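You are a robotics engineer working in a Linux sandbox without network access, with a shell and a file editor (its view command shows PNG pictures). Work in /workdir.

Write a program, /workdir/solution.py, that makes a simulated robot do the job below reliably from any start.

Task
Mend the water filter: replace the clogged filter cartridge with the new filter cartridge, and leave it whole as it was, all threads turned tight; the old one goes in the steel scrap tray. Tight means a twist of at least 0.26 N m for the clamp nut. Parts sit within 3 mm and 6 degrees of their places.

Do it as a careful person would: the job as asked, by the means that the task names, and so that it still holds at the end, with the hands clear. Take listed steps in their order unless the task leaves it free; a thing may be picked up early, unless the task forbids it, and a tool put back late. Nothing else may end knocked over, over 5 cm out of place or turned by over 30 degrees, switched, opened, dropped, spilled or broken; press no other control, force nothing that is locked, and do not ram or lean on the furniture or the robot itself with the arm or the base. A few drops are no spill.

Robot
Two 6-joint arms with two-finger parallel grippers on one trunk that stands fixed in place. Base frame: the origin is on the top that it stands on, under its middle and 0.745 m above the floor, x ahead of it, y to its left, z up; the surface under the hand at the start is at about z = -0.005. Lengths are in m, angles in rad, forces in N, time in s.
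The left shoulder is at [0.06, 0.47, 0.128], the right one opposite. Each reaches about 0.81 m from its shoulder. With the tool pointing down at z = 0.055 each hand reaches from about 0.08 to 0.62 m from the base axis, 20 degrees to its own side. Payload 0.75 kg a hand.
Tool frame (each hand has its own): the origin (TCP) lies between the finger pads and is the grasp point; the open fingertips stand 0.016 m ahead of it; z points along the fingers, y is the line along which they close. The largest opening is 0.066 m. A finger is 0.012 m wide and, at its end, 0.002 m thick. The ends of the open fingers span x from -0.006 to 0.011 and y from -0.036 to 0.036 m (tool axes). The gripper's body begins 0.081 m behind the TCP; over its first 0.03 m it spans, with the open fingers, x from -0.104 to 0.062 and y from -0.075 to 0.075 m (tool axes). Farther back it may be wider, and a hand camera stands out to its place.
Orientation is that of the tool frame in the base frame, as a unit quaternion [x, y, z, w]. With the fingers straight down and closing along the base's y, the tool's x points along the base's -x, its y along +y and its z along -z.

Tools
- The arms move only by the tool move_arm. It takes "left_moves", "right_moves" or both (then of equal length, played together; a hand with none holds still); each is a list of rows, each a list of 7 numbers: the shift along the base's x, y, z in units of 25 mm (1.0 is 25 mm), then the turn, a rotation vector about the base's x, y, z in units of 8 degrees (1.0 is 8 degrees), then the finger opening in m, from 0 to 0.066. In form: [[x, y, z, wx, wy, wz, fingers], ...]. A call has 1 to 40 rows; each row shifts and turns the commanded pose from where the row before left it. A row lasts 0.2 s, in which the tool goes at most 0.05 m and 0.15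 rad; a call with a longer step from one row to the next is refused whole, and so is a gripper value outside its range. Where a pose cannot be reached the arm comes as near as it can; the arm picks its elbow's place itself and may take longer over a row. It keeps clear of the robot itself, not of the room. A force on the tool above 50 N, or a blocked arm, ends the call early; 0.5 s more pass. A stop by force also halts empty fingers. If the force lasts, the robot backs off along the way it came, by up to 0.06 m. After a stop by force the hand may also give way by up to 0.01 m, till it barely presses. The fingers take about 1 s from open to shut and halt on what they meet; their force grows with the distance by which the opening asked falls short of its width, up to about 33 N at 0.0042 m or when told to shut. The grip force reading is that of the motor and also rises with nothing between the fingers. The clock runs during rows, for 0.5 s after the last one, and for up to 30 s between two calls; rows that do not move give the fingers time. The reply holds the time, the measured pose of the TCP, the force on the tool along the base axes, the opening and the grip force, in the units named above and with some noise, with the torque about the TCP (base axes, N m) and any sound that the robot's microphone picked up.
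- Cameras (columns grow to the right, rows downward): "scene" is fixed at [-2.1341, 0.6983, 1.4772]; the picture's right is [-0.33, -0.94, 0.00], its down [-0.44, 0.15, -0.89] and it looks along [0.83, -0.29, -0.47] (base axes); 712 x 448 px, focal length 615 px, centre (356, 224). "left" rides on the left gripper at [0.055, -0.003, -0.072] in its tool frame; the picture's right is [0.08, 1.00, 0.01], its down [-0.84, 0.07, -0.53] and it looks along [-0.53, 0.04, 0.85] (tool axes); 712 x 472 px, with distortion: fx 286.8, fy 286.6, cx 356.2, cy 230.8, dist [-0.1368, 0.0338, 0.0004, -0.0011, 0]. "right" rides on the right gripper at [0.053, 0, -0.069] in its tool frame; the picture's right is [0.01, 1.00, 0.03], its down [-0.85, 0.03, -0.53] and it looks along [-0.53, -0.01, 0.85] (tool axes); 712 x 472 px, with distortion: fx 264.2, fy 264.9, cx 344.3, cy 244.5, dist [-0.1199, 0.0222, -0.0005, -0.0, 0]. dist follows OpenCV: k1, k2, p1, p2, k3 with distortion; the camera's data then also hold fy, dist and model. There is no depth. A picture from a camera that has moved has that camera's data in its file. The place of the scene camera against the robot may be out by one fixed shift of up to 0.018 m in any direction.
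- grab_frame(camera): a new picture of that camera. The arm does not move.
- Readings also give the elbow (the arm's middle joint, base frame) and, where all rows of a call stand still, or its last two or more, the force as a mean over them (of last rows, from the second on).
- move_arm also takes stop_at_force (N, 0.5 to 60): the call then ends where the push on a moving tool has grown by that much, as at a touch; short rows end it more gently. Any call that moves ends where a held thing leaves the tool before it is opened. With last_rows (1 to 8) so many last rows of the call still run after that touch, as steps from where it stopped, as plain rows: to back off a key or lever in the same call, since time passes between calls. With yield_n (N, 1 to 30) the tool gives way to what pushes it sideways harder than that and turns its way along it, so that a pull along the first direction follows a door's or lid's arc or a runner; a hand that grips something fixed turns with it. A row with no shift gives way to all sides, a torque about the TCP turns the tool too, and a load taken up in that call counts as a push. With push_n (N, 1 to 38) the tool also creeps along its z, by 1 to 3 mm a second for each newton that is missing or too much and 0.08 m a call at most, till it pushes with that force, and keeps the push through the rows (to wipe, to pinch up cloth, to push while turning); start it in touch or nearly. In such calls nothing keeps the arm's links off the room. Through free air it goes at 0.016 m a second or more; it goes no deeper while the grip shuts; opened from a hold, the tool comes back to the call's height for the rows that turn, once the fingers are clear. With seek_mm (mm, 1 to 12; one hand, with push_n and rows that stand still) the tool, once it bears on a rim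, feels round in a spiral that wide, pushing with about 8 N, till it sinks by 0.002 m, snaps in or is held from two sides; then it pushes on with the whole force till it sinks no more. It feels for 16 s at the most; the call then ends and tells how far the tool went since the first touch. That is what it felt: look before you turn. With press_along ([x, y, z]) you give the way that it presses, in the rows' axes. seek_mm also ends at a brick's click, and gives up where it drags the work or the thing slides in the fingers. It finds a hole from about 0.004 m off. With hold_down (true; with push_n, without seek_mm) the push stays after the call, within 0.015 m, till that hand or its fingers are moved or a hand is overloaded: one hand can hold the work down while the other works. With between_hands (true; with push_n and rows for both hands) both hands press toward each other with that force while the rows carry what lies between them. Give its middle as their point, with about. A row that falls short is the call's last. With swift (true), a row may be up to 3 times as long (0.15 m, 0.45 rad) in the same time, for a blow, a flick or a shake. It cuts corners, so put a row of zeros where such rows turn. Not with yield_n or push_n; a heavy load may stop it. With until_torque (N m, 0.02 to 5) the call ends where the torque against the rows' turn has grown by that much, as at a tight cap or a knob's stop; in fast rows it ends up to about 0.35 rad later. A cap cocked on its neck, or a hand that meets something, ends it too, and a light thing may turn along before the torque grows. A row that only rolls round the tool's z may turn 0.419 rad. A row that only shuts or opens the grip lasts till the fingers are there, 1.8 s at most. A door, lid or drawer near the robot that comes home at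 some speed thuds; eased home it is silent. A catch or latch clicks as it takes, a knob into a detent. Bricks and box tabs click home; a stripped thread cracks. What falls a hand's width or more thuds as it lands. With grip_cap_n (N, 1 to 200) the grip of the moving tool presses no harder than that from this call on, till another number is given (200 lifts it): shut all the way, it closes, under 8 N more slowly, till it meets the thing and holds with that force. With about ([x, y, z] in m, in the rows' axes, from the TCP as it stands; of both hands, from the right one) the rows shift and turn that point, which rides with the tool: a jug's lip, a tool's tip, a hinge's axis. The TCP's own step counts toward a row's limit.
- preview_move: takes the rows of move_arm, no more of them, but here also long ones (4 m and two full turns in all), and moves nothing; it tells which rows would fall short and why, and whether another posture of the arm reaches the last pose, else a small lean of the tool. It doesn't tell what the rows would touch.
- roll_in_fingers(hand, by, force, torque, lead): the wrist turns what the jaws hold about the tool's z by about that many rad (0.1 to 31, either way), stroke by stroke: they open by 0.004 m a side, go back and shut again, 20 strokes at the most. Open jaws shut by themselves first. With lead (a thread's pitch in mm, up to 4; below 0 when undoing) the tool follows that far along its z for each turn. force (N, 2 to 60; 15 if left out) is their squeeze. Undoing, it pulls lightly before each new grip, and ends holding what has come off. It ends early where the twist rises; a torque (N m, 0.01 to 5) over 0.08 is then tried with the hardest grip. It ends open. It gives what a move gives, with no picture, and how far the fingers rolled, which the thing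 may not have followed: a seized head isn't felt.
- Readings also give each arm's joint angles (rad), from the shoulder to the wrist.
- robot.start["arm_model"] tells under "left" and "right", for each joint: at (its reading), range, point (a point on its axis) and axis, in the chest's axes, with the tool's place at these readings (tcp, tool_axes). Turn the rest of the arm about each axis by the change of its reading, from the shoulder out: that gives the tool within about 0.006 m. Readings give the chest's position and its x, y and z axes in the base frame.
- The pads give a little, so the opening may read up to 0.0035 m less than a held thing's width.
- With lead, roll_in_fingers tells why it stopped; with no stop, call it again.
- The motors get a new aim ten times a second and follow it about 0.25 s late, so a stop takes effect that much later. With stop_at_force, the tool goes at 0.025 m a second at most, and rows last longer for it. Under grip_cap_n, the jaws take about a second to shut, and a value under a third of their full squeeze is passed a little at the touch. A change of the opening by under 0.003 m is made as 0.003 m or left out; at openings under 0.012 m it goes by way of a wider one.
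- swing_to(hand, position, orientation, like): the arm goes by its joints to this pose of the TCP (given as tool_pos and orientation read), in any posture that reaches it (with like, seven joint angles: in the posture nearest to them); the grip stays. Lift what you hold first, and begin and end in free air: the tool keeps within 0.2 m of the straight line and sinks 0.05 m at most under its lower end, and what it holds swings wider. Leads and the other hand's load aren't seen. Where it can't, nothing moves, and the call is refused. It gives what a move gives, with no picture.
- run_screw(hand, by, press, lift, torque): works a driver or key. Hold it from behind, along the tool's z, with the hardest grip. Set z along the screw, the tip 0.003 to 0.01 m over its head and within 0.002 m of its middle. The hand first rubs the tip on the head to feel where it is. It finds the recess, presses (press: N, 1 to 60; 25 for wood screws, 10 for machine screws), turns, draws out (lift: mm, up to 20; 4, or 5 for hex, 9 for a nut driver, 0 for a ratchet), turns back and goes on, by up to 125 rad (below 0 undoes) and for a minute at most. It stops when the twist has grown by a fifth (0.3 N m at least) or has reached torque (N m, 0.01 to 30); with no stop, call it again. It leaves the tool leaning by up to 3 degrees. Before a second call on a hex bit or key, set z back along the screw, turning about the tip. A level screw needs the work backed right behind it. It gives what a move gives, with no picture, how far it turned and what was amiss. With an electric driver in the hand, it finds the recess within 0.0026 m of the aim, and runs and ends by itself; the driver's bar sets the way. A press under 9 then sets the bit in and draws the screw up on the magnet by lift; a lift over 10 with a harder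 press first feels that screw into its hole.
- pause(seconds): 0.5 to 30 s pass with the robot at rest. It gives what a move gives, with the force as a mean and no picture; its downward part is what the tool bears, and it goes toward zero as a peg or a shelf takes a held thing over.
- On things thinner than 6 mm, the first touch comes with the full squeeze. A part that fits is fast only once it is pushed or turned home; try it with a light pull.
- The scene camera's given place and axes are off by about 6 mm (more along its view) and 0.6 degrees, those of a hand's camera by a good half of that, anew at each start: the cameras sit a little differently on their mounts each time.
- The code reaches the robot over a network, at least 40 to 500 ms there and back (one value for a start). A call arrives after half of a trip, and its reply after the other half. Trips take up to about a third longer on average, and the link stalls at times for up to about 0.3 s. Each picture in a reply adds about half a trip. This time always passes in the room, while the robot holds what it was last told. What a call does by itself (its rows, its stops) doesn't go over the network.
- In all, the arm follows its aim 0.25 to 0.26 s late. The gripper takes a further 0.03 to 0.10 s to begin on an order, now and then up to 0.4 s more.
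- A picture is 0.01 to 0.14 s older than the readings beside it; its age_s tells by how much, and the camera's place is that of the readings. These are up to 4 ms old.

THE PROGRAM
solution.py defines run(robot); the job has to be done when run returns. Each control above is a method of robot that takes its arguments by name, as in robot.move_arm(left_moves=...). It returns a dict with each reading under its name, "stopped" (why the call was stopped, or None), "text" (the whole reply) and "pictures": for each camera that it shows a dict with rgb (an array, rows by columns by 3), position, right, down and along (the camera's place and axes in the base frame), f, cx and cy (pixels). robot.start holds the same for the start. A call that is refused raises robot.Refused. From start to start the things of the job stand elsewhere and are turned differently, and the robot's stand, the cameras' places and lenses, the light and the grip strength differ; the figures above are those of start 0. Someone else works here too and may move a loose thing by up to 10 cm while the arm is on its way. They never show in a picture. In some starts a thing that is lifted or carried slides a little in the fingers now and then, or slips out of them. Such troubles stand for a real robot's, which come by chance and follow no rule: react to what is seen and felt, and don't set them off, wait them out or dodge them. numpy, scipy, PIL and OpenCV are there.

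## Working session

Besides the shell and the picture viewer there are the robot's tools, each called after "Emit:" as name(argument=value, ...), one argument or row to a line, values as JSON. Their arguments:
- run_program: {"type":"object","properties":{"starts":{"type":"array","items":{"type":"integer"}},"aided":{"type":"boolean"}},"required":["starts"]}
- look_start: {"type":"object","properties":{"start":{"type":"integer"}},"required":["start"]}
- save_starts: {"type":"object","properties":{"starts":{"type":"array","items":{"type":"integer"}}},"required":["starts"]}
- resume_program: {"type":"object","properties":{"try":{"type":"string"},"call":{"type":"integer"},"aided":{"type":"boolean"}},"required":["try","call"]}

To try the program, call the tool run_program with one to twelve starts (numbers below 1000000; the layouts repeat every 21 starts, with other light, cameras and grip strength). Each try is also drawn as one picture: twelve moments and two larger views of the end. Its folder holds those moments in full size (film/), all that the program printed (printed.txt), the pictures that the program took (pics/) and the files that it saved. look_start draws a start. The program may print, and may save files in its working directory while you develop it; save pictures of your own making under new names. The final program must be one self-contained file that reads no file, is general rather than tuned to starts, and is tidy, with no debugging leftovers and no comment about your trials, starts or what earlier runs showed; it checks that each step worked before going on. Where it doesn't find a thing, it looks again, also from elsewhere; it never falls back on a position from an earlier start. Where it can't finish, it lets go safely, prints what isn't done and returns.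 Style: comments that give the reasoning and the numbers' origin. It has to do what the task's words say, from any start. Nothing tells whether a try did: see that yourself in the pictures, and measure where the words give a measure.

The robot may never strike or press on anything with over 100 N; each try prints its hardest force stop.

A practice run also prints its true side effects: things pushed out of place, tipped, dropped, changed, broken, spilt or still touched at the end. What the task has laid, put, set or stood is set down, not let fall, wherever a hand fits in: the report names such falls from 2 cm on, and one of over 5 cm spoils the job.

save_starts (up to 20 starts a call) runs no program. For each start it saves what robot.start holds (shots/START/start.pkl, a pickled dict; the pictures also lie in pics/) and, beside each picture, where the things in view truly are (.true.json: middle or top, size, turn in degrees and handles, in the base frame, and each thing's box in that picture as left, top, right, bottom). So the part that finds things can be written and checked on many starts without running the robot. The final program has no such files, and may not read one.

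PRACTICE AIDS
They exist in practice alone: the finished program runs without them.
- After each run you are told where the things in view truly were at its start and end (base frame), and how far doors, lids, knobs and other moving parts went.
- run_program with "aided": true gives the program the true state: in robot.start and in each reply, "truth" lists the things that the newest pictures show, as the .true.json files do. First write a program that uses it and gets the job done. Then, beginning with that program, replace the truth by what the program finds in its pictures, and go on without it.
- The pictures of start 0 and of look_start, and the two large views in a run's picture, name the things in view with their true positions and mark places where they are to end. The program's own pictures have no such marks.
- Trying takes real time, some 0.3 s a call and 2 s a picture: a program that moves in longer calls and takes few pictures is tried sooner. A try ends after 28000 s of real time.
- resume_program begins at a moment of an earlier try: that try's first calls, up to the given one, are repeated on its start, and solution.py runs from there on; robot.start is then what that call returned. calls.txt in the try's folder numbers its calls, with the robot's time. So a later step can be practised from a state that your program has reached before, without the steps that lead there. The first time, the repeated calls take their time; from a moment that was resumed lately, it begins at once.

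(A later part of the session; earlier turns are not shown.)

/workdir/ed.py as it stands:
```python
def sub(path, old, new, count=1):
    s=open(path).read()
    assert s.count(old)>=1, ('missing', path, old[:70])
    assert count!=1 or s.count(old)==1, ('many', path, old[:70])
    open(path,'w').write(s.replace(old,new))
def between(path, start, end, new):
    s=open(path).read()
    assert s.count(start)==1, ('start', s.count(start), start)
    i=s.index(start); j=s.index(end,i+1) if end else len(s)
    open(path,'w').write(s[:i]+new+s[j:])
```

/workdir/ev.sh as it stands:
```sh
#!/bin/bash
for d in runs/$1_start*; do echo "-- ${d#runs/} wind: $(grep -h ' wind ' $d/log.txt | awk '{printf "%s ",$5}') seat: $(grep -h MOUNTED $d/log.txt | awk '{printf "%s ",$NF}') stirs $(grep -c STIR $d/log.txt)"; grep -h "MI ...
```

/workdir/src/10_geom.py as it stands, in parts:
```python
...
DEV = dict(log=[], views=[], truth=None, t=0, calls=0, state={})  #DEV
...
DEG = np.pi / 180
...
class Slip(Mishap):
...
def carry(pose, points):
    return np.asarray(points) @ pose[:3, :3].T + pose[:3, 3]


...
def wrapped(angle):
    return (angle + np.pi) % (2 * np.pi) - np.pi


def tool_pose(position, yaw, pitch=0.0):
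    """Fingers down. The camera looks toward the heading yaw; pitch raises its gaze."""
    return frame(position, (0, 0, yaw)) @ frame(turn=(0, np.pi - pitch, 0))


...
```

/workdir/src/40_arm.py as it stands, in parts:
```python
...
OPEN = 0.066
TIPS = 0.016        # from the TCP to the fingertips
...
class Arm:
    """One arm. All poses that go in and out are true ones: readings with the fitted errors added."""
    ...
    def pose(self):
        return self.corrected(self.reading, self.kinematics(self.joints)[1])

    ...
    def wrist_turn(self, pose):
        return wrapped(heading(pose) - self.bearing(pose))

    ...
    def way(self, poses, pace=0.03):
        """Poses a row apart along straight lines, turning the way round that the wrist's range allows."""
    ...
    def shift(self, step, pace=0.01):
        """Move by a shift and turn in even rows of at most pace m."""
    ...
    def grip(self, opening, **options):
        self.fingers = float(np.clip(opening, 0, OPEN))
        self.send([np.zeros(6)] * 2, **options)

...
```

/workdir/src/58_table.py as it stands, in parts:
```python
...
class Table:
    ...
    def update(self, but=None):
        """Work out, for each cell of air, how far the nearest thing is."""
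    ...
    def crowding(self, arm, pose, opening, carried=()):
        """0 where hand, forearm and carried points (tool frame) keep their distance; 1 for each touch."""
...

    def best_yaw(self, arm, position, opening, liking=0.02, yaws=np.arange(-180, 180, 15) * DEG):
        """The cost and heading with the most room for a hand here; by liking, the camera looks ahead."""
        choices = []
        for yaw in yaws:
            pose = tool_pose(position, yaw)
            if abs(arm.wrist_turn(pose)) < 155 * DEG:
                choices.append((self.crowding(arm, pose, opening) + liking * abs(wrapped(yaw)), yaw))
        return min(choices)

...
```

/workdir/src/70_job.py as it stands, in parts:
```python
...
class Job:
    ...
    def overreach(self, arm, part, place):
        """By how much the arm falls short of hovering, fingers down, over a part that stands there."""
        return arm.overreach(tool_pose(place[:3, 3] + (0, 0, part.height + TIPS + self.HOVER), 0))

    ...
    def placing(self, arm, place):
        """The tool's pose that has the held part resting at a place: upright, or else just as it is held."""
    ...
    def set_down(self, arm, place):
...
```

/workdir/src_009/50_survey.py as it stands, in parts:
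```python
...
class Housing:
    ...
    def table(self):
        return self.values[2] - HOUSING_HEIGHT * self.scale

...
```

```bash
        foot = (arm.pose @ arm.held)[2, 3]
        goal = carry(self.housing.pose, (0, 0, ROD_LENGTH))[2] if off_rod else foot
        arm.shift((0, 0, goal - foot + self.HOVER - arm.lag[2]))
        self.check_hold(arm)

    def meeting(self, giver):
        """The poses in which the giver offers its part, top first, and the other hand takes it: they
        lean toward each other by half its slant each, with the two pairs of fingers at right angles."""
        taker, slant = self.other(giver), giver.slant
        if slant > 150 * DEG:       # upside down, either side may be uppermost; this one suits the wrist
            slant -= 2 * np.pi
        offer = tool_pose(self.MEETING, np.sign(slant) * giver.sign * np.pi / 2, -slant / 2)
        return offer, frame(turn=(0, 0, np.sign(slant) * taker.sign * np.pi / 2)) @ inv(giver.part.hold)

    def pass_over(self, giver):
        """Right a part that is held on its side or upside down: the other hand takes it by its top."""
        taker, part = self.other(giver), giver.part
        offer, take = self.meeting(giver)
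        for arm in (taker, giver):
            self.travel(arm, self.lookout(arm, -1))
        try:
            giver.swing(offer)
            self.check_hold(giver)
            part.pose, taker.fingers = giver.pose @ giver.held, OPEN
            way, rise = -part.pose[:3, 2], part.height - part.tips
            taker.swing(stepped(part.pose @ take, -(rise + 0.08) * way))
            taker.go(stepped(part.pose @ take, -(rise + 0.02) * way))
            view = taker.look()
            guesses = [stepped(part.pose, ahead * MM * way) @ part.size for ahead in (-6, 0, 6)]
            find = best_of([part.refine(view, pose, part.LEVEL[:2] + part.ON_ROD[2:], (4, 3, 2)) for pose in
                            [part.pose] + [swung @ inv(part.size) for _, _, swung in view.slide(part.shape, guesses, 20)]])
            log('  PASS', part.name, round(giver.slant / DEG), round(find.score, 2), mm((find.pose - part.pose)[:3, 3]), (gap(find.pose, part.pose)[3:] / DEG).round(1), giver.joints, taker.joints); show(part, find)  #DEV
            if find.score > SEEN:
                part.pose = stepped(part.pose, part.centre(find.pose) - part.centre())
            taker.fingers = min(2 * part.radius + 0.016, OPEN)
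            taker.trim(stepped(part.pose @ take, -(rise + 4 * MM) * way), 1.2 * MM, 1.2 * MM)
            if taker.sink(part.pose @ take, 5 * MM, way) > 4 * MM:
                raise Mishap('the fingers did not get round the %s' % part.name)
            taker.seize(part, part.width)
            giver.part = None
        finally:
            empty = giver if taker.part else taker
            empty.grip(OPEN)
            empty.shift(-0.08 * empty.pose[:3, 2])
            for arm in (empty, self.other(empty)):
                arm.swing(self.lookout(arm, -1))
        self.check_hold(taker)

    def free_place(self, part, arms):
        """A bare place near the filter, with room for each of these hands, or None."""
        table, choices, yaws = self.table, [], np.arange(-180, 180, 30) * DEG
        table.update(but=part)
        for place in table.places(table.space > part.radius + 0.012, 4):
            tcp = place + (0, 0, part.tips + TIPS)
            distance = norm(place[:2] - self.housing.pose[:2, 3])
            if distance > 0.35 or place[0] < 0.03 or max(self.overreach(arm, part, frame(place)) for arm in arms) > -0.01:
                continue
            if min(norm(place[:2] - arm.shoulder[:2]) for arm in arms) < 0.22:      # the elbow would fold up
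                continue
            cost = 2 * distance + sum(table.best_yaw(arm, tcp, min(part.width + 0.02, OPEN), yaws=yaws)[0] for arm in arms)
            if len(arms) == 1:      # leave the strip that both hands reach free for handing over
                cost += 10 * max(0.12 - self.other(arms[0]).overreach(tool_pose(tcp, 0)), 0)
            choices.append((cost, tuple(place)))
        if choices: log('  place', part.name, '%.2f' % min(choices)[0], mm(min(choices)[1]), len(choices))  #DEV
        return frame(min(choices)[1]) if choices else None

    def placing(self, arm, place):
        """The tool's pose that has the held part resting at a place: upright, or else just as it is held."""
        part = arm.part
        self.table.update(but=part)
        yaw = self.table.best_yaw(arm, carry(place, (0, 0, part.tips + TIPS)), min(arm.opening + 0.02, OPEN))[1]
        if abs(arm.slant) < self.RIGHTED:
            return self.tool_for(place, yaw if abs(arm.slant) < self.SQUARE else arm.bearing(place), arm.held)
        return tool_pose(carry(place, (0, 0, carry(arm.held, part.corners)[:, 2].max())), yaw)

    def set_down(self, arm, place):
        part = arm.part
        if place is None:
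            raise Trouble('there is no room to put the %s down' % part.name)
        first = self.placing(arm, place)
        self.travel(arm, above(first, self.HOVER + 0.01))
        self.check_hold(arm)
        goal = self.placing(arm, place)
        if norm(gap(goal, first)[3:]) > 5 * DEG:
            arm.go(above(goal, self.HOVER + 0.01))
        arm.trim(above(goal, 0.012), 3 * MM, 4 * MM)
        if arm.sink(above(goal, -0.008), 3 * MM) > 0.014:
            self.lift(arm, False)
            self.table.taken |= self.table.relief(part.shape, place @ part.size) > 0
            raise Mishap('something is in the way of the %s' % part.name)
        self.let_go(arm)

    def let_go(self, arm):
        """Open, rise clear, and see that the part stands where it was put."""
        part = arm.part
        part.pose, part.sure = arm.pose @ arm.held, True
        log('  let go', part.name, mm(part.pose[:3, 3]), 'table', mm(self.table.level))  #DEV
        top = carry(part.pose, part.corners)[:, 2].max()
        if self.is_on_rod(part):
            top = carry(self.housing.pose, (0, 0, ROD_LENGTH))[2]
        arm.release()
        arm.shift((0, 0, top + TIPS + self.HOVER - arm.pose[2, 3] - arm.lag[2]))
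        self.locate(arm, part)

    def fetch(self, arm, part):
        """Get a part upright and square into this hand, by way of the other one if need be."""
        other = self.other(arm)
        for _ in range(12):
            holder = arm if arm.part else other
            if holder.part is None:
                hands = (arm, other) if tilt(part.pose) < self.RIGHTED else (other, arm)
                taker = min(hands, key=lambda hand: max(self.overreach(hand, part, part.pose), 0))
                if self.overreach(taker, part, part.pose) > 0.11:       # more than a lean makes up for
                    raise Trouble('the %s is out of reach' % part.name)
                self.pick(taker, part)
            elif abs(holder.slant) > self.RIGHTED:
                self.pass_over(holder)
            elif holder is other:
                place = self.free_place(part, self.arms)
                if place is None and part.reversible:
                    other.held = part.reversed(other.held)
                else:
                    self.set_down(other, place)
            elif abs(arm.slant) > self.SQUARE:
                self.set_down(arm, self.free_place(part, [arm]))
            else:
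                return
        raise Mishap('the %s could not be taken' % part.name)

    def park(self, part):
        self.fetch(self.worker, part)
        self.set_down(self.worker, self.free_place(part, [self.worker]))

    def scrap(self, part):
        tray = self.tray
        for _ in range(3):
            arm = min((self.worker, self.helper), key=lambda hand: max(self.overreach(hand, part, above(tray.pose, 0.05)), 0))
            self.fetch(arm, part)
            self.travel(arm, arm.within_reach(above(self.placing(arm, frame(tray.pose[:3, 3])), 0.16)))
            if self.locate(arm, tray):
                break
        self.set_down(arm, frame((*tray.pose[:2, 3], self.table.level + 4 * MM)))
        self.travel(arm, arm.within_reach(above(arm.pose, 0.1)))
        self.locate(arm, tray)
        if not tray.holds(part):
            raise Mishap('the %s is not in the tray' % part.name)

    # ---- work on the rod

    def threading(self, foot):
        """The tool's pose that has the held part's foot at this height on the rod."""
        return self.tool_for(self.on_rod(foot), self.rod_yaw, self.worker.held)

    def work_down(self, seat):
        """Lower the held part. Where it catches on an edge, stir it under light pressure till it drops;
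        once the rod is through it, only rocking moves its foot. The joints' friction swallows about 3 mm."""
        arm, radius, highest = self.worker, 0, np.inf
        while radius < 7 * MM:
            arm.sink(self.threading(seat + 9 * MM))
            left = arm.sink(self.threading(seat - 3 * MM), 2 * MM) - 3 * MM
            if left < 2.5 * MM:
                return True
            log('  STIR', mm(radius), 'left', mm(left))  #DEV
            if left < highest - 2.5 * MM:
                self.check_hold(arm)        # it may only have slid in the fingers
                radius, highest = 3.5 * MM, left
            else:
                through = seat + left + arm.part.bore_at < ROD_LENGTH * self.housing.scale - 5 * MM
                arm.ease(TOUCH + 1)
                arm.stir(0 if through else radius, radius / 0.1 if through else 0)
                radius += MM
        return False

    def thread_on(self, part, seat):
        """Bring a part over the rod and down to that height."""
        arm, rod = self.worker, ROD_LENGTH * self.housing.scale
        self.fetch(arm, part)
        self.travel(arm, self.threading(rod + self.HOVER))
        self.check_hold(arm)
        if part.bore_at:
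            arm.trim(self.threading(rod - 0.015), 1.5 * MM, 4 * MM)
            arm.sink(self.threading(rod - part.bore_at + 0.012))
        if arm.pressed() < TOUCH:
            arm.trim(self.threading(rod - part.bore_at + 3 * MM))
        if not self.work_down(seat):
            self.lift(arm, True)
            raise Mishap('the %s did not go down the rod' % part.name)

    def mount(self, part):
        self.thread_on(part, part.seat)
        self.let_go(self.worker)
        self.check_seat(part)

    def check_seat(self, part):
        log('MOUNTED', part.name, mm(self.foot(part) - part.seat))  #DEV
        if not self.is_on_rod(part) or abs(self.foot(part) - part.seat) > 3 * MM:
            raise Mishap('the %s is not in its seat' % part.name)

    def over_nut(self):
        nut = self.nut
        return self.tool_for(self.on_rod(nut.seat + nut.height + self.HOVER), self.rod_yaw, nut.hold)

    def look_at_nut(self):
        self.travel(self.worker, self.over_nut())
        self.locate(self.worker, self.nut)

    def regrip_nut(self, foot, wrist_turn):
        arm, nut = self.worker, self.nut
        arm.grip(nut.width + 0.016)
        arm.roll(wrist_turn - arm.wrist_turn(arm.pose))
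        arm.trim(self.tool_for(self.on_rod(foot), heading(arm.pose), nut.hold), MM, 2 * MM)
        arm.grip(0)
        if abs(arm.opening - nut.width + 2 * MM) > 4 * MM:
            raise Mishap('the fingers missed the nut')

    def undo_nut(self):
        arm, nut, swing = self.worker, self.nut, 135 * DEG
        if self.is_on_rod(nut):
            self.look_at_nut()
        if arm.part or not self.is_on_rod(nut):
            return
        foot, free = self.foot(nut), self.THREAD_START * self.housing.scale
        for _ in range(20):
            self.regrip_nut(min(foot, free), -swing)
            arm.roll(2 * swing)
            foot += self.PITCH * swing / np.pi
            nut.pose = self.on_rod(min(foot, free))
            log('  stroke', mm(foot), 'twist %.2f' % arm.twist, arm.force, mm(arm.opening), 'z', mm(arm.pose[2, 3]))  #DEV
            if foot > free:
                before, pull = arm.pose, 0.016 - arm.lag[2]
                arm.shift((0, 0, pull), 4 * MM)
                log('  pull', mm(arm.pose[2, 3] - before[2, 3]), arm.force)  #DEV
                if arm.pose[2, 3] - before[2, 3] > 4 * MM:
                    arm.part, arm.held = nut, nut.hold
                    self.lift(arm, True)
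                    return
                arm.shift((0, 0, -pull))
        raise Mishap('the nut did not come off')

    def wind_up(self):
        """Turn the seated nut on in small steps. The twist is read at rest, where the wrist's friction
        adds up to 0.1 N m. The aim is twice what is asked; less will do if the pads begin to slide."""
        most = 0
        for _ in range(14):
            self.worker.roll(-0.06)
            most = max(most, self.worker.twist)
            log('  wind %.2f' % self.worker.twist)  #DEV
            if most > 2 * self.TIGHT + 0.05:
                break
        return most > self.TIGHT + 0.13

    def tighten_nut(self):
        arm, nut, swing = self.worker, self.nut, 135 * DEG
        foot, stopped = self.THREAD_START * self.housing.scale, False
        self.undo_nut()
        self.thread_on(nut, foot)
        arm.release()
        for _ in range(18):
            nut.pose, nut.sure = self.on_rod(foot), True
            self.regrip_nut(foot, swing)
            if stopped and self.wind_up():
                break
            arm.sink(above(arm.pose, -4 * MM))
            angle = arm.wrist_turn(arm.pose) + swing
            stopped = arm.roll(-angle, 0.14, until_torque=0.2)
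            foot = max(foot - self.PITCH * angle / (2 * np.pi), nut.seat)
            log('  stroke', mm(foot), 'twist %.2f' % arm.twist, arm.force, mm(arm.opening), 'z', mm(arm.pose[2, 3]))  #DEV
        else:
            raise Mishap('the nut did not get tight')
        arm.release()
        arm.shift((0, 0, nut.height + self.HOVER))
        self.look_at_nut()
        self.check_seat(nut)

    # ---- the whole of it

    def attempt(self, step, *parts):
        for _ in range(5):
            log('=====', step.__name__, [p.name for p in parts]); DEV['step'](step.__name__, parts, _)  #DEV
            try:
                return step(*parts)
            except Mishap as mishap:
                log('MISHAP', mishap)  #DEV
                reason, arm = mishap, self.active
                if not arm.part:
                    arm.grip(max(arm.fingers, arm.opening + 0.016))
                    arm.shift((0, 0, np.clip(0.3 - arm.pose[2, 3], 0, 0.06)))
                    arm.fingers = OPEN
                if isinstance(mishap, Slip):
                    self.seek(mishap.part)
        raise Trouble(reason)

    def work(self):
        self.survey()
        self.take_stock()
        if DEV.get('survey'): return  #DEV
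        if DEV.get('test'): return DEV['test'](self)  #DEV
        self.travel(self.worker, self.over_nut())
        self.housing.add_views([self.worker.look()])
        self.attempt(self.undo_nut)
        for part in (self.nut, self.collar, self.bowl, self.baffle):
            self.attempt(self.park, part)
        self.attempt(self.scrap, self.old)
        for part in (self.new, self.baffle, self.bowl, self.collar):
            self.attempt(self.mount, part)
        self.attempt(self.tighten_nut)
        self.travel(self.worker, self.lookout(self.worker, -1))


def run(robot):
    job = Job(robot)
    DEV['state']['job'] = job  #DEV
    job.work()


''')
sub(J,"    TIGHT = ","""    MEETING = (0.28, 0, 0.36)   # where the hands pass a part: midway, and over everything
    SQUARE = 8 * DEG        # a part that slants more in the fingers is set down and taken anew
    RIGHTED = 35 * DEG      # up to this slant the hand can stand it up without meeting the table
    TIGHT = """)
sub('src/90_dev.py',"_run = run  #DEV","""def show(thing, f): f.view.fits.append((thing.shape, inv(f.view.camera()) @ f.pose @ thing.size))  #DEV
DEV.setdefault('step', lambda *a: 0)  #DEV
_run = run  #DEV""")
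sub('src/90_dev.py',"and k not in ('text',","and not k.startswith('stop') and k not in ('text',")
E
./build.sh && cat > t6.py <<'E'
import dv
from solution import *
np.set_printoptions(precision=2)
d=dv.load('009_start0',False); job=d['state']['job']
part=Part('c',CARTRIDGE,1,None,0,44,28,20)
for g in job.arms:
    t=job.other(g)
    for sl in (-180,-130,-90,-48,48,90,130,149):
        g.part=part; g.held=frame((0,0,0.007),(0,np.pi-sl*DEG,0))@frame((0,0,-0.02))
        offer,take=job.meeting(g); p=offer@g.held
        def P(a,x):
            try: return a.posture(x)[2:]
            except Mishap: return 'X'
        print(g.side,round(g.slant/DEG),p[:3,2],P(g,offer),P(t,p@take),P(t,stepped(p@take,0.107*p[:3,2])),P(t,p@frame(turn=(0,0,np.pi))@take))
    print(g.posture(job.lookout(g,-1)))
E
python t6.py
```

```text
left -180 [ 0. -1.  0.] [ 1.82  1.79  0.73 -1.95] [ 1.89  1.84  0.77 -0.29] [ 2.11  1.73  1.04 -0.22] [1.89 1.84 0.76 2.85]
left -130 [ 0.   -0.91  0.42] [ 1.51  0.81  0.82 -1.02] [1.55 0.91 0.84 0.59] [1.6  0.96 1.11 0.57] [ 1.56  0.9   0.83 -2.54]
left -90 [ 0.   -0.71  0.71] [ 1.11  0.38  1.22 -0.63] [1.13 0.47 1.23 1.  ] [0.96 0.53 1.52 1.01] [ 1.14  0.46  1.23 -2.13]
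left -48 [ 0.   -0.41  0.91] X X X X
left 48 [-0.   -0.41  0.91] X X X X
left 90 [-0.   -0.71  0.71] [1.12 0.38 1.22 2.51] [1.13 0.47 1.23 1.  ] [0.96 0.53 1.52 1.01] [ 1.14  0.46  1.23 -2.13]
left 130 [-0.   -0.91  0.42] [1.51 0.82 0.82 2.12] [1.55 0.91 0.84 0.59] [1.6  0.96 1.11 0.57] [ 1.56  0.9   0.83 -2.54]
left 149 [-0.   -0.96  0.27] [1.65 1.15 0.71 1.8 ] [1.7  1.24 0.74 0.28] [1.82 1.24 1.02 0.28] [ 1.71  1.24  0.73 -2.85]
[ 0.85 -0.31  1.48 -0.06  1.99  0.82]
right -180 [0. 1. 0.] [ 1.8   1.86  0.71 -1.87] [ 1.9   1.77  0.8  -0.37] [ 2.12  1.66  1.07 -0.3 ] [1.91 1.77 0.79 2.76]
right -130 [0.   0.91 0.42] [ 1.49  0.88  0.79 -0.94] [1.56 0.84 0.87 0.51] [1.62 0.89 1.14 0.48] [ 1.57  0.84  0.86 -2.62]
right -90 [0.   0.71 0.71] [ 1.1   0.45  1.2  -0.55] [1.14 0.4  1.26 0.92] [0.97 0.46 1.54 0.93] [ 1.15  0.39  1.25 -2.22]
right -48 [0.   0.41 0.91] X X X X
right 48 [-0.    0.41  0.91] X X X X
right 90 [-0.    0.71  0.71] [1.1  0.45 1.2  2.59] [1.14 0.4  1.26 0.92] [0.97 0.46 1.54 0.93] [ 1.15  0.39  1.25 -2.22]
right 130 [-0.    0.91  0.42] [1.49 0.88 0.79 2.2 ] [1.56 0.84 0.87 0.51] [1.62 0.89 1.14 0.48] [ 1.57  0.84  0.86 -2.62]
right 149 [-0.    0.96  0.27] [1.63 1.22 0.69 1.88] [1.71 1.17 0.77 0.2 ] [1.84 1.17 1.05 0.2 ] [ 1.72  1.17  0.76 -2.94]
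[ 0.85 -0.3   1.47  0.01  1.97  0.9 ]
```

```bash
cd /workdir && python - <<'E'
from ed import *
J='src/70_job.py'; B='src/58_table.py'
between(J,"    def placing(","    def set_down(",'''    def placing(self, arm, place):
        """The tool's pose that has the held part resting at a place, as nearly upright as the hand may lean."""
        part = arm.part
        pitch = np.clip(-arm.slant, -self.LEAN, self.LEAN) * (abs(arm.slant) < self.TOPPLED)
        self.table.update(but=part)
        yaw = self.table.best_yaw(arm, carry(place, (0, 0, part.tips + TIPS)), min(arm.opening + 0.02, OPEN), pitch=pitch)[1]
        corners = carry(tool_pose((0, 0, 0), yaw, pitch) @ arm.held, part.corners)
        return tool_pose(place[:3, 3] - (*corners.mean(0)[:2], corners[:, 2].min()), yaw, pitch)

''')
sub(J,"    RIGHTED = 35 * DEG      # up to this slant the hand can stand it up without meeting the table\n","    TOPPLED = 75 * DEG      # from this slant on there is room for the other hand to take it\n    LEAN = 35 * DEG         # the gripper's body stays above the fingertips up to this lean\n")
sub(J,"self.RIGHTED","self.TOPPLED",2)
sub(J,"MEETING = (0.28,","MEETING = (0.26,")
sub(B,"yaws=np.arange(-180, 180, 15) * DEG):","yaws=np.arange(-180, 180, 15) * DEG, pitch=0.0):")
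sub(B,"""            pose = tool_pose(position, yaw)
            if abs(arm.wrist_turn(pose)) < 155 * DEG:
                choices.append((self.crowding(arm, pose, opening) + liking * abs(wrapped(yaw)), yaw))
""","""            pose = tool_pose(position, yaw, pitch)
            if abs(arm.wrist_turn(pose)) < 155 * DEG:
                cost = self.crowding(arm, pose, opening) + liking * abs(wrapped(yaw))
                choices.append((cost + 100 * max(arm.overreach(pose), 0), yaw))
""")
E
cat > drops.py <<'E'
_follow = Arm.follow
DROP = dict(armed=None, done=set())
def _step(name, parts, k):
    key = (name, parts[0].name) if parts else (name, 'clamp nut')
    if key not in DROP['done'] and DROP['want'](*key): DROP['armed'] = key
DEV['step'] = _step
def follow(self, way):
    if DROP['armed'] and self.part:
        rng = DROP.setdefault('rng', np.random.default_rng(int(abs(self.errors[3]) * 1e6)))
        DROP['done'].add(DROP['armed']); DROP['armed'] = None
        high = [i for i, p in enumerate(way) if p[2, 3] > max(q[2, 3] for q in way) - 0.02]
        _follow(self, way[:int(high[0] + rng.uniform(0.35, 1) * (high[-1] - high[0])) + 2])
        turn = np.r_[0, 0, 0, self.command[:3, 1] * rng.uniform(0.3, 0.7) * rng.choice([-1, 1])]
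        up = max(0.2 - self.pose[2, 3], 0)
        self.shift(turn + (0, 0, up, 0, 0, 0))
        part, self.part = self.part, None
        part.pose = self.pose @ self.held
        self.grip(OPEN); self.shift(-turn)
        raise Slip(part)
    _follow(self, way)
Arm.follow = follow
DROP['want'] = lambda step, part: step in ('park', 'scrap') or part == 'new cartridge'
E
./build.sh src/70_job.py drops.py && python -c "import solution" && cat t2.py && sed -i 's/grep -h "MISHAP\\|SEARCH\\|SHORT"/grep -h "MISHAP\\|SEARCH\\|SHORT\\|PASS\\|UNSURE"/' ev.sh
```

```text
import sys,dv
from dv import *
for r in sys.argv[1:]:
    d=load(r); j=d['state']['job']; V=d['views'][:20]
    for arm in j.arms: find_table_looks(arm,[v for v in V if v.arm is arm][:7]); print(arm.table_looks,end=' ')
    j.views=V; j.table=Table(j.housing,V); DEV['truth']=V[-1].truth; DEV['log'].clear(); j.take_stock(); print('\n'+'\n'.join(DEV['log']).replace('np.float64',''))
```

```bash
cd /workdir && wc -l src/* && cat build.sh && cat src/10_geom.py src/20_shapes.py
```

```text
  100 src/10_geom.py
  151 src/20_shapes.py
  192 src/30_view.py
  243 src/40_arm.py
  128 src/50_survey.py
  126 src/55_things.py
  105 src/58_table.py
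  555 src/70_job.py
   28 src/90_dev.py
 1628 total
#!/bin/bash
# usage: build.sh [job file(s)]
cd /workdir; cat src/[1-5]*.py ${@:-src/[6-8]*.py} src/90_dev.py > solution.py; python3 -m py_compile solution.py
import collections
import functools

import cv2
import numpy as np
from scipy.spatial.transform import Rotation
import pickle, time, traceback  #DEV
cv2.setNumThreads(1); np.set_printoptions(suppress=True, precision=4, linewidth=200)  #DEV
DEV = dict(log=[], views=[], truth=None, t=0, calls=0, state={})  #DEV
def log(*a): DEV['log'].append('[%d %.0fs v%d] ' % (DEV['calls'], DEV['t'], len(DEV['views']) - 1) + ' '.join(str(x) for x in a))  #DEV
def mm(v): return (np.asarray(v) * 1000).round(1)  #DEV

MM = 0.001
DEG = np.pi / 180
DOWN = np.array([0.0, 0.0, -1.0])
inv = np.linalg.inv
norm = np.linalg.norm


class Mishap(Exception):
    """A step did not work; it is worth looking afresh and trying it again."""


class Slip(Mishap):
    def __init__(self, part):
        super().__init__('the %s slipped out of the fingers' % part.name)
        self.part = part


class Trouble(Exception):
    """The job cannot go on."""


# ----------------------------------------------------------------- geometry

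def rotation(vector):
    return cv2.Rodrigues(np.array(vector, float))[0]


def rotation_vector(matrix):
    return Rotation.from_matrix(matrix).as_rotvec()


def frame(position=(0, 0, 0), turn=(0, 0, 0), scale=1.0):
    """A 4x4 frame from a place, a rotation vector and a scale (one, or one per axis)."""
    result = np.eye(4)
    result[:3, :3] = rotation(turn) * scale
    result[:3, 3] = position
    return result


def carry(pose, points):
    return np.asarray(points) @ pose[:3, :3].T + pose[:3, 3]


def gap(to, start):
    """Shift and turn (base axes) that lead from one pose to another."""
    return np.r_[to[:3, 3] - start[:3, 3], rotation_vector(to[:3, :3] @ start[:3, :3].T)]


def stepped(pose, step):
    """The pose after a shift and, if given, a turn about its own origin (base axes)."""
    result = pose.copy()
    result[:3, 3] += step[:3]
    if len(step) > 3:
        result[:3, :3] = rotation(step[3:]) @ pose[:3, :3]
    return result


def unit(vectors):
    return vectors / (norm(vectors, axis=-1, keepdims=True) + 1e-12)


def wrapped(angle):
    return (angle + np.pi) % (2 * np.pi) - np.pi


def tool_pose(position, yaw, pitch=0.0):
    """Fingers down. The camera looks toward the heading yaw; pitch raises its gaze."""
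    return frame(position, (0, 0, yaw)) @ frame(turn=(0, np.pi - pitch, 0))


def heading(pose):
    return np.arctan2(-pose[0, 1], pose[1, 1])


def above(pose, height):
    return stepped(pose, (0, 0, height))


def tilt(pose):
    """The angle between a frame's z and the upright."""
    return np.arctan2(norm(pose[:2, 2]), pose[2, 2])


def grid(xs, ys, z):
    x, y = np.meshgrid(xs, ys, indexing='ij')
    return np.stack([x, y, np.full_like(x, z)], -1)


# ------------------------------------------------------------------- shapes

class Drum:
    """A cylinder round z, given in mm. `shows` names its edges that are clear in a picture: t and f
    the outline of its top and foot, s that of its sides, r the whole rim of an end that is in view."""

    def __init__(self, radius, foot, top, shows='tfs', at=(0, 0), solid=True):
        self.radius, self.foot, self.top = radius * MM, foot * MM, top * MM
        self.at, self.shows, self.solid = np.r_[at, 0] * MM, shows, solid
        angles = np.linspace(0, 2 * np.pi, int(16 + 2 * radius), endpoint=False)
        self.out = np.c_[np.cos(angles), np.sin(angles), 0 * angles]
        self.rims = [np.c_[self.at + self.out * self.radius + (0, 0, z), np.cross((0, 0, 1), self.out)]
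                     for z in (self.foot, self.top)]
        self.corners = np.vstack(self.rims)[:, :3]

    def outline(self, eye):
        """Rows of point and direction of the edges seen from the eye."""
        eye = eye - self.at
        near = self.out @ eye > self.radius
        rows = [rim[((near != in_view) & (letter in self.shows)) | (in_view and 'r' in self.shows)]
                for rim, letter, in_view in zip(self.rims, 'ft', (eye[2] < self.foot, eye[2] > self.top))]
        distance = norm(eye[:2])
        if 's' in self.shows and distance > 1.5 * self.radius:
            rise = np.outer(np.arange(self.foot + 2 * MM, self.top - MM, 3 * MM), (0, 0, 1, 0, 0, 0))
            for side in (-1, 1):
                angle = np.arctan2(eye[1], eye[0]) + side * np.arccos(self.radius / distance)
                x, y = self.at[:2] + self.radius * np.array([np.cos(angle), np.sin(angle)])
                rows.append(rise + (x, y, 0, 0, 0, 1))
        return np.vstack(rows)

    def hides(self, points, eye, margin):
        """Which points have this drum between them and the eye."""
        ray = eye - points + 1e-9
        ends = (np.array([[self.foot + 0.2 * MM], [self.top - 0.2 * MM]]) - points[:, 2]) / ray[:, 2]
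        first, last = np.maximum(ends.min(0), 0), np.minimum(ends.max(0), 1)
        start, ray = (points - self.at)[:, :2], ray[:, :2]
        nearest = np.clip(-(start * ray).sum(1) / (ray * ray).sum(1), first, last)
        return (last > first) & (norm(start + nearest[:, None] * ray, axis=1) < self.radius + margin)


class Block:
    """A box with rounded edges, given in mm. Its foot lies in shadow and is not used."""
    solid = False

    def __init__(self, low, high, rounding):
        self.rounding = rounding * MM
        self.ends = {-1: np.array(low) * MM + self.rounding, 1: np.array(high) * MM - self.rounding}
        self.corners = np.array(np.meshgrid(*zip(low, high))).reshape(3, -1).T * MM

    def outline(self, eye):
        rows = []
        for axis, along in enumerate(np.eye(3)):
            i, j = (axis + 1) % 3, (axis + 2) % 3
            steps = np.arange(self.ends[-1][axis] + 2 * MM, self.ends[1][axis] - 2 * MM, 4 * MM)
            for si, sj in ((-1, -1), (-1, 1), (1, -1), (1, 1)):
                corner, out = np.zeros(3), np.zeros(3)
                corner[[i, j]], out[[i, j]] = (self.ends[si][i], self.ends[sj][j]), (si, sj)
                facing = (eye - corner) * out > 0
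                if facing[i] != facing[j] and out[2] >= 0:
                    side = unit(np.cross(along, eye - corner))
                    points = corner + side * np.sign(side @ out) * self.rounding + np.outer(steps, along)
                    rows.append(np.c_[points, np.tile(along, (len(steps), 1))])
        return np.vstack(rows)


class Rim:
    """The straight stretches of an open box's rim, given in mm."""
    solid = False

    def __init__(self, length, width, height):
        self.corners = np.array([(1, 1, 2), (-1, 1, 2), (-1, -1, 2), (1, -1, 2)]) * (length, width, height) * MM / 2
        sides = np.roll(self.corners, 1, axis=0) - self.corners
        self.rows = np.array([np.r_[corner + share * side, unit(side)]
                              for corner, side in zip(self.corners, sides) for share in np.linspace(0.15, 0.85, 16)])

    def outline(self, eye):
        return self.rows


class Shape:
    """A rigid thing made of such pieces."""

    def __init__(self, *pieces):
        self.pieces = pieces

    def outline(self, eye):
        rows = []
        for piece in self.pieces:
            edges = piece.outline(eye)
            rows.append(edges[~self.hides(edges[:, :3], eye, 0.3 * MM, piece)])
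        return np.vstack(rows)

    def hides(self, points, eye, margin, but=None):
        hidden = np.zeros(len(points), bool)
        for piece in self.pieces:
            if piece.solid and piece is not but and len(points):
                hidden |= piece.hides(points, eye, margin)
        return hidden


class Fingers:
    """The straight outline edges of both fingers in the tool frame: tip, back and outer front.
    The figures (mm; y counts from the pad) were measured in the hand cameras' pictures."""
    EDGES = (((0, -0.1, 15.9), (6.8, -0.1, 15.9), 12),
             ((-2.2, 0.1, 14.2), (-21.8, 5.6, -40), 25),
             ((8.55, 2.43, 14.7), (16.6, 19.6, -25), 25))
    HULL = ((-2, 0, 16), (8.5, 0, 16), (8.5, 2, 16), (-29, 8, -60), (17, 20, -25), (17, 4, -25),
            (30, 6, -42), (30, 28, -42), (32, 7, -62), (32, 30, -62))

    def __init__(self, opening):
        self.opening = opening

    def placed(self, points, side):
        return (np.array(points) * MM + (0, self.opening / 2, 0)) * (1, side, 1)

    def outline(self, eye):
        rows = []
        for side in (-1, 1):
            for start, end, count in self.EDGES:
                start, end = self.placed((start, end), side)
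                rows.append(np.c_[np.linspace(start, end, count), np.tile(unit(end - start), (count, 1))])
        return np.vstack(rows)


def bore(radius, foot, top):
    return Drum(radius, foot, top, 'r', solid=False)


# The filter's shapes at their middle size, measured in hand camera pictures. All of them
# share one scale, which is fitted anew each time. The housing's frame lies on its top face,
# on the axis of the tie rod; a loose thing's frame lies in the middle of its foot.
HOUSING_HEIGHT = 46 * MM
ROD_LENGTH = 102 * MM
HOUSING = Shape(Block((-60, -55, -46), (140, 55, 0), 4),
                Drum(17.6, 0, 12, 't', (95.3, -21.9)),        # gauge
                Drum(8.2, 0, 7.4, 't', (80, 32)),             # blue and red hose fittings
                Drum(8.2, 0, 7.4, 't', (115.2, 32)),
                Drum(5, 7.4, 24, '', (80, 32)),
                Drum(5, 7.4, 24, '', (115.2, 32)),
                Drum(34.5, 0, 6, 'r', solid=False),           # ring round the bowl's foot
                Drum(4, 0, 101, ''))                          # tie rod
WHOLE = Shape(*HOUSING.pieces, Drum(30, 3, 76, ''), Drum(14, 77, 90), Drum(18.3, 99, 111), bore(4.2, 91, 111))
CARTRIDGE = Shape(Drum(22, 0, 5, 'rtf'), Drum(21.3, 5, 50, 's'), Drum(22, 50, 55, 'rtf'), bore(4.5, 0, 55))
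BAFFLE = Shape(Drum(21, 0, 5, 'tf'), Drum(12, 5, 16, 'rts'), bore(4.5, 0, 16))
BOWL = Shape(Drum(29, 0, 77, 'rtfs', solid=False), Drum(29, 72, 77, 'f', solid=False), bore(4.5, 72, 77),
             Drum(28.5, 0, 77, ''))
COLLAR = Shape(Drum(14, 0, 13), bore(4.5, 0, 13))
NUT = Shape(Drum(11, 0, 8, 'fs'), Drum(18.3, 8, 20), bore(4.2, 0, 20))
TRAY = Shape(Rim(131, 110, 30))                               # each of its sides may be 7 % off
```

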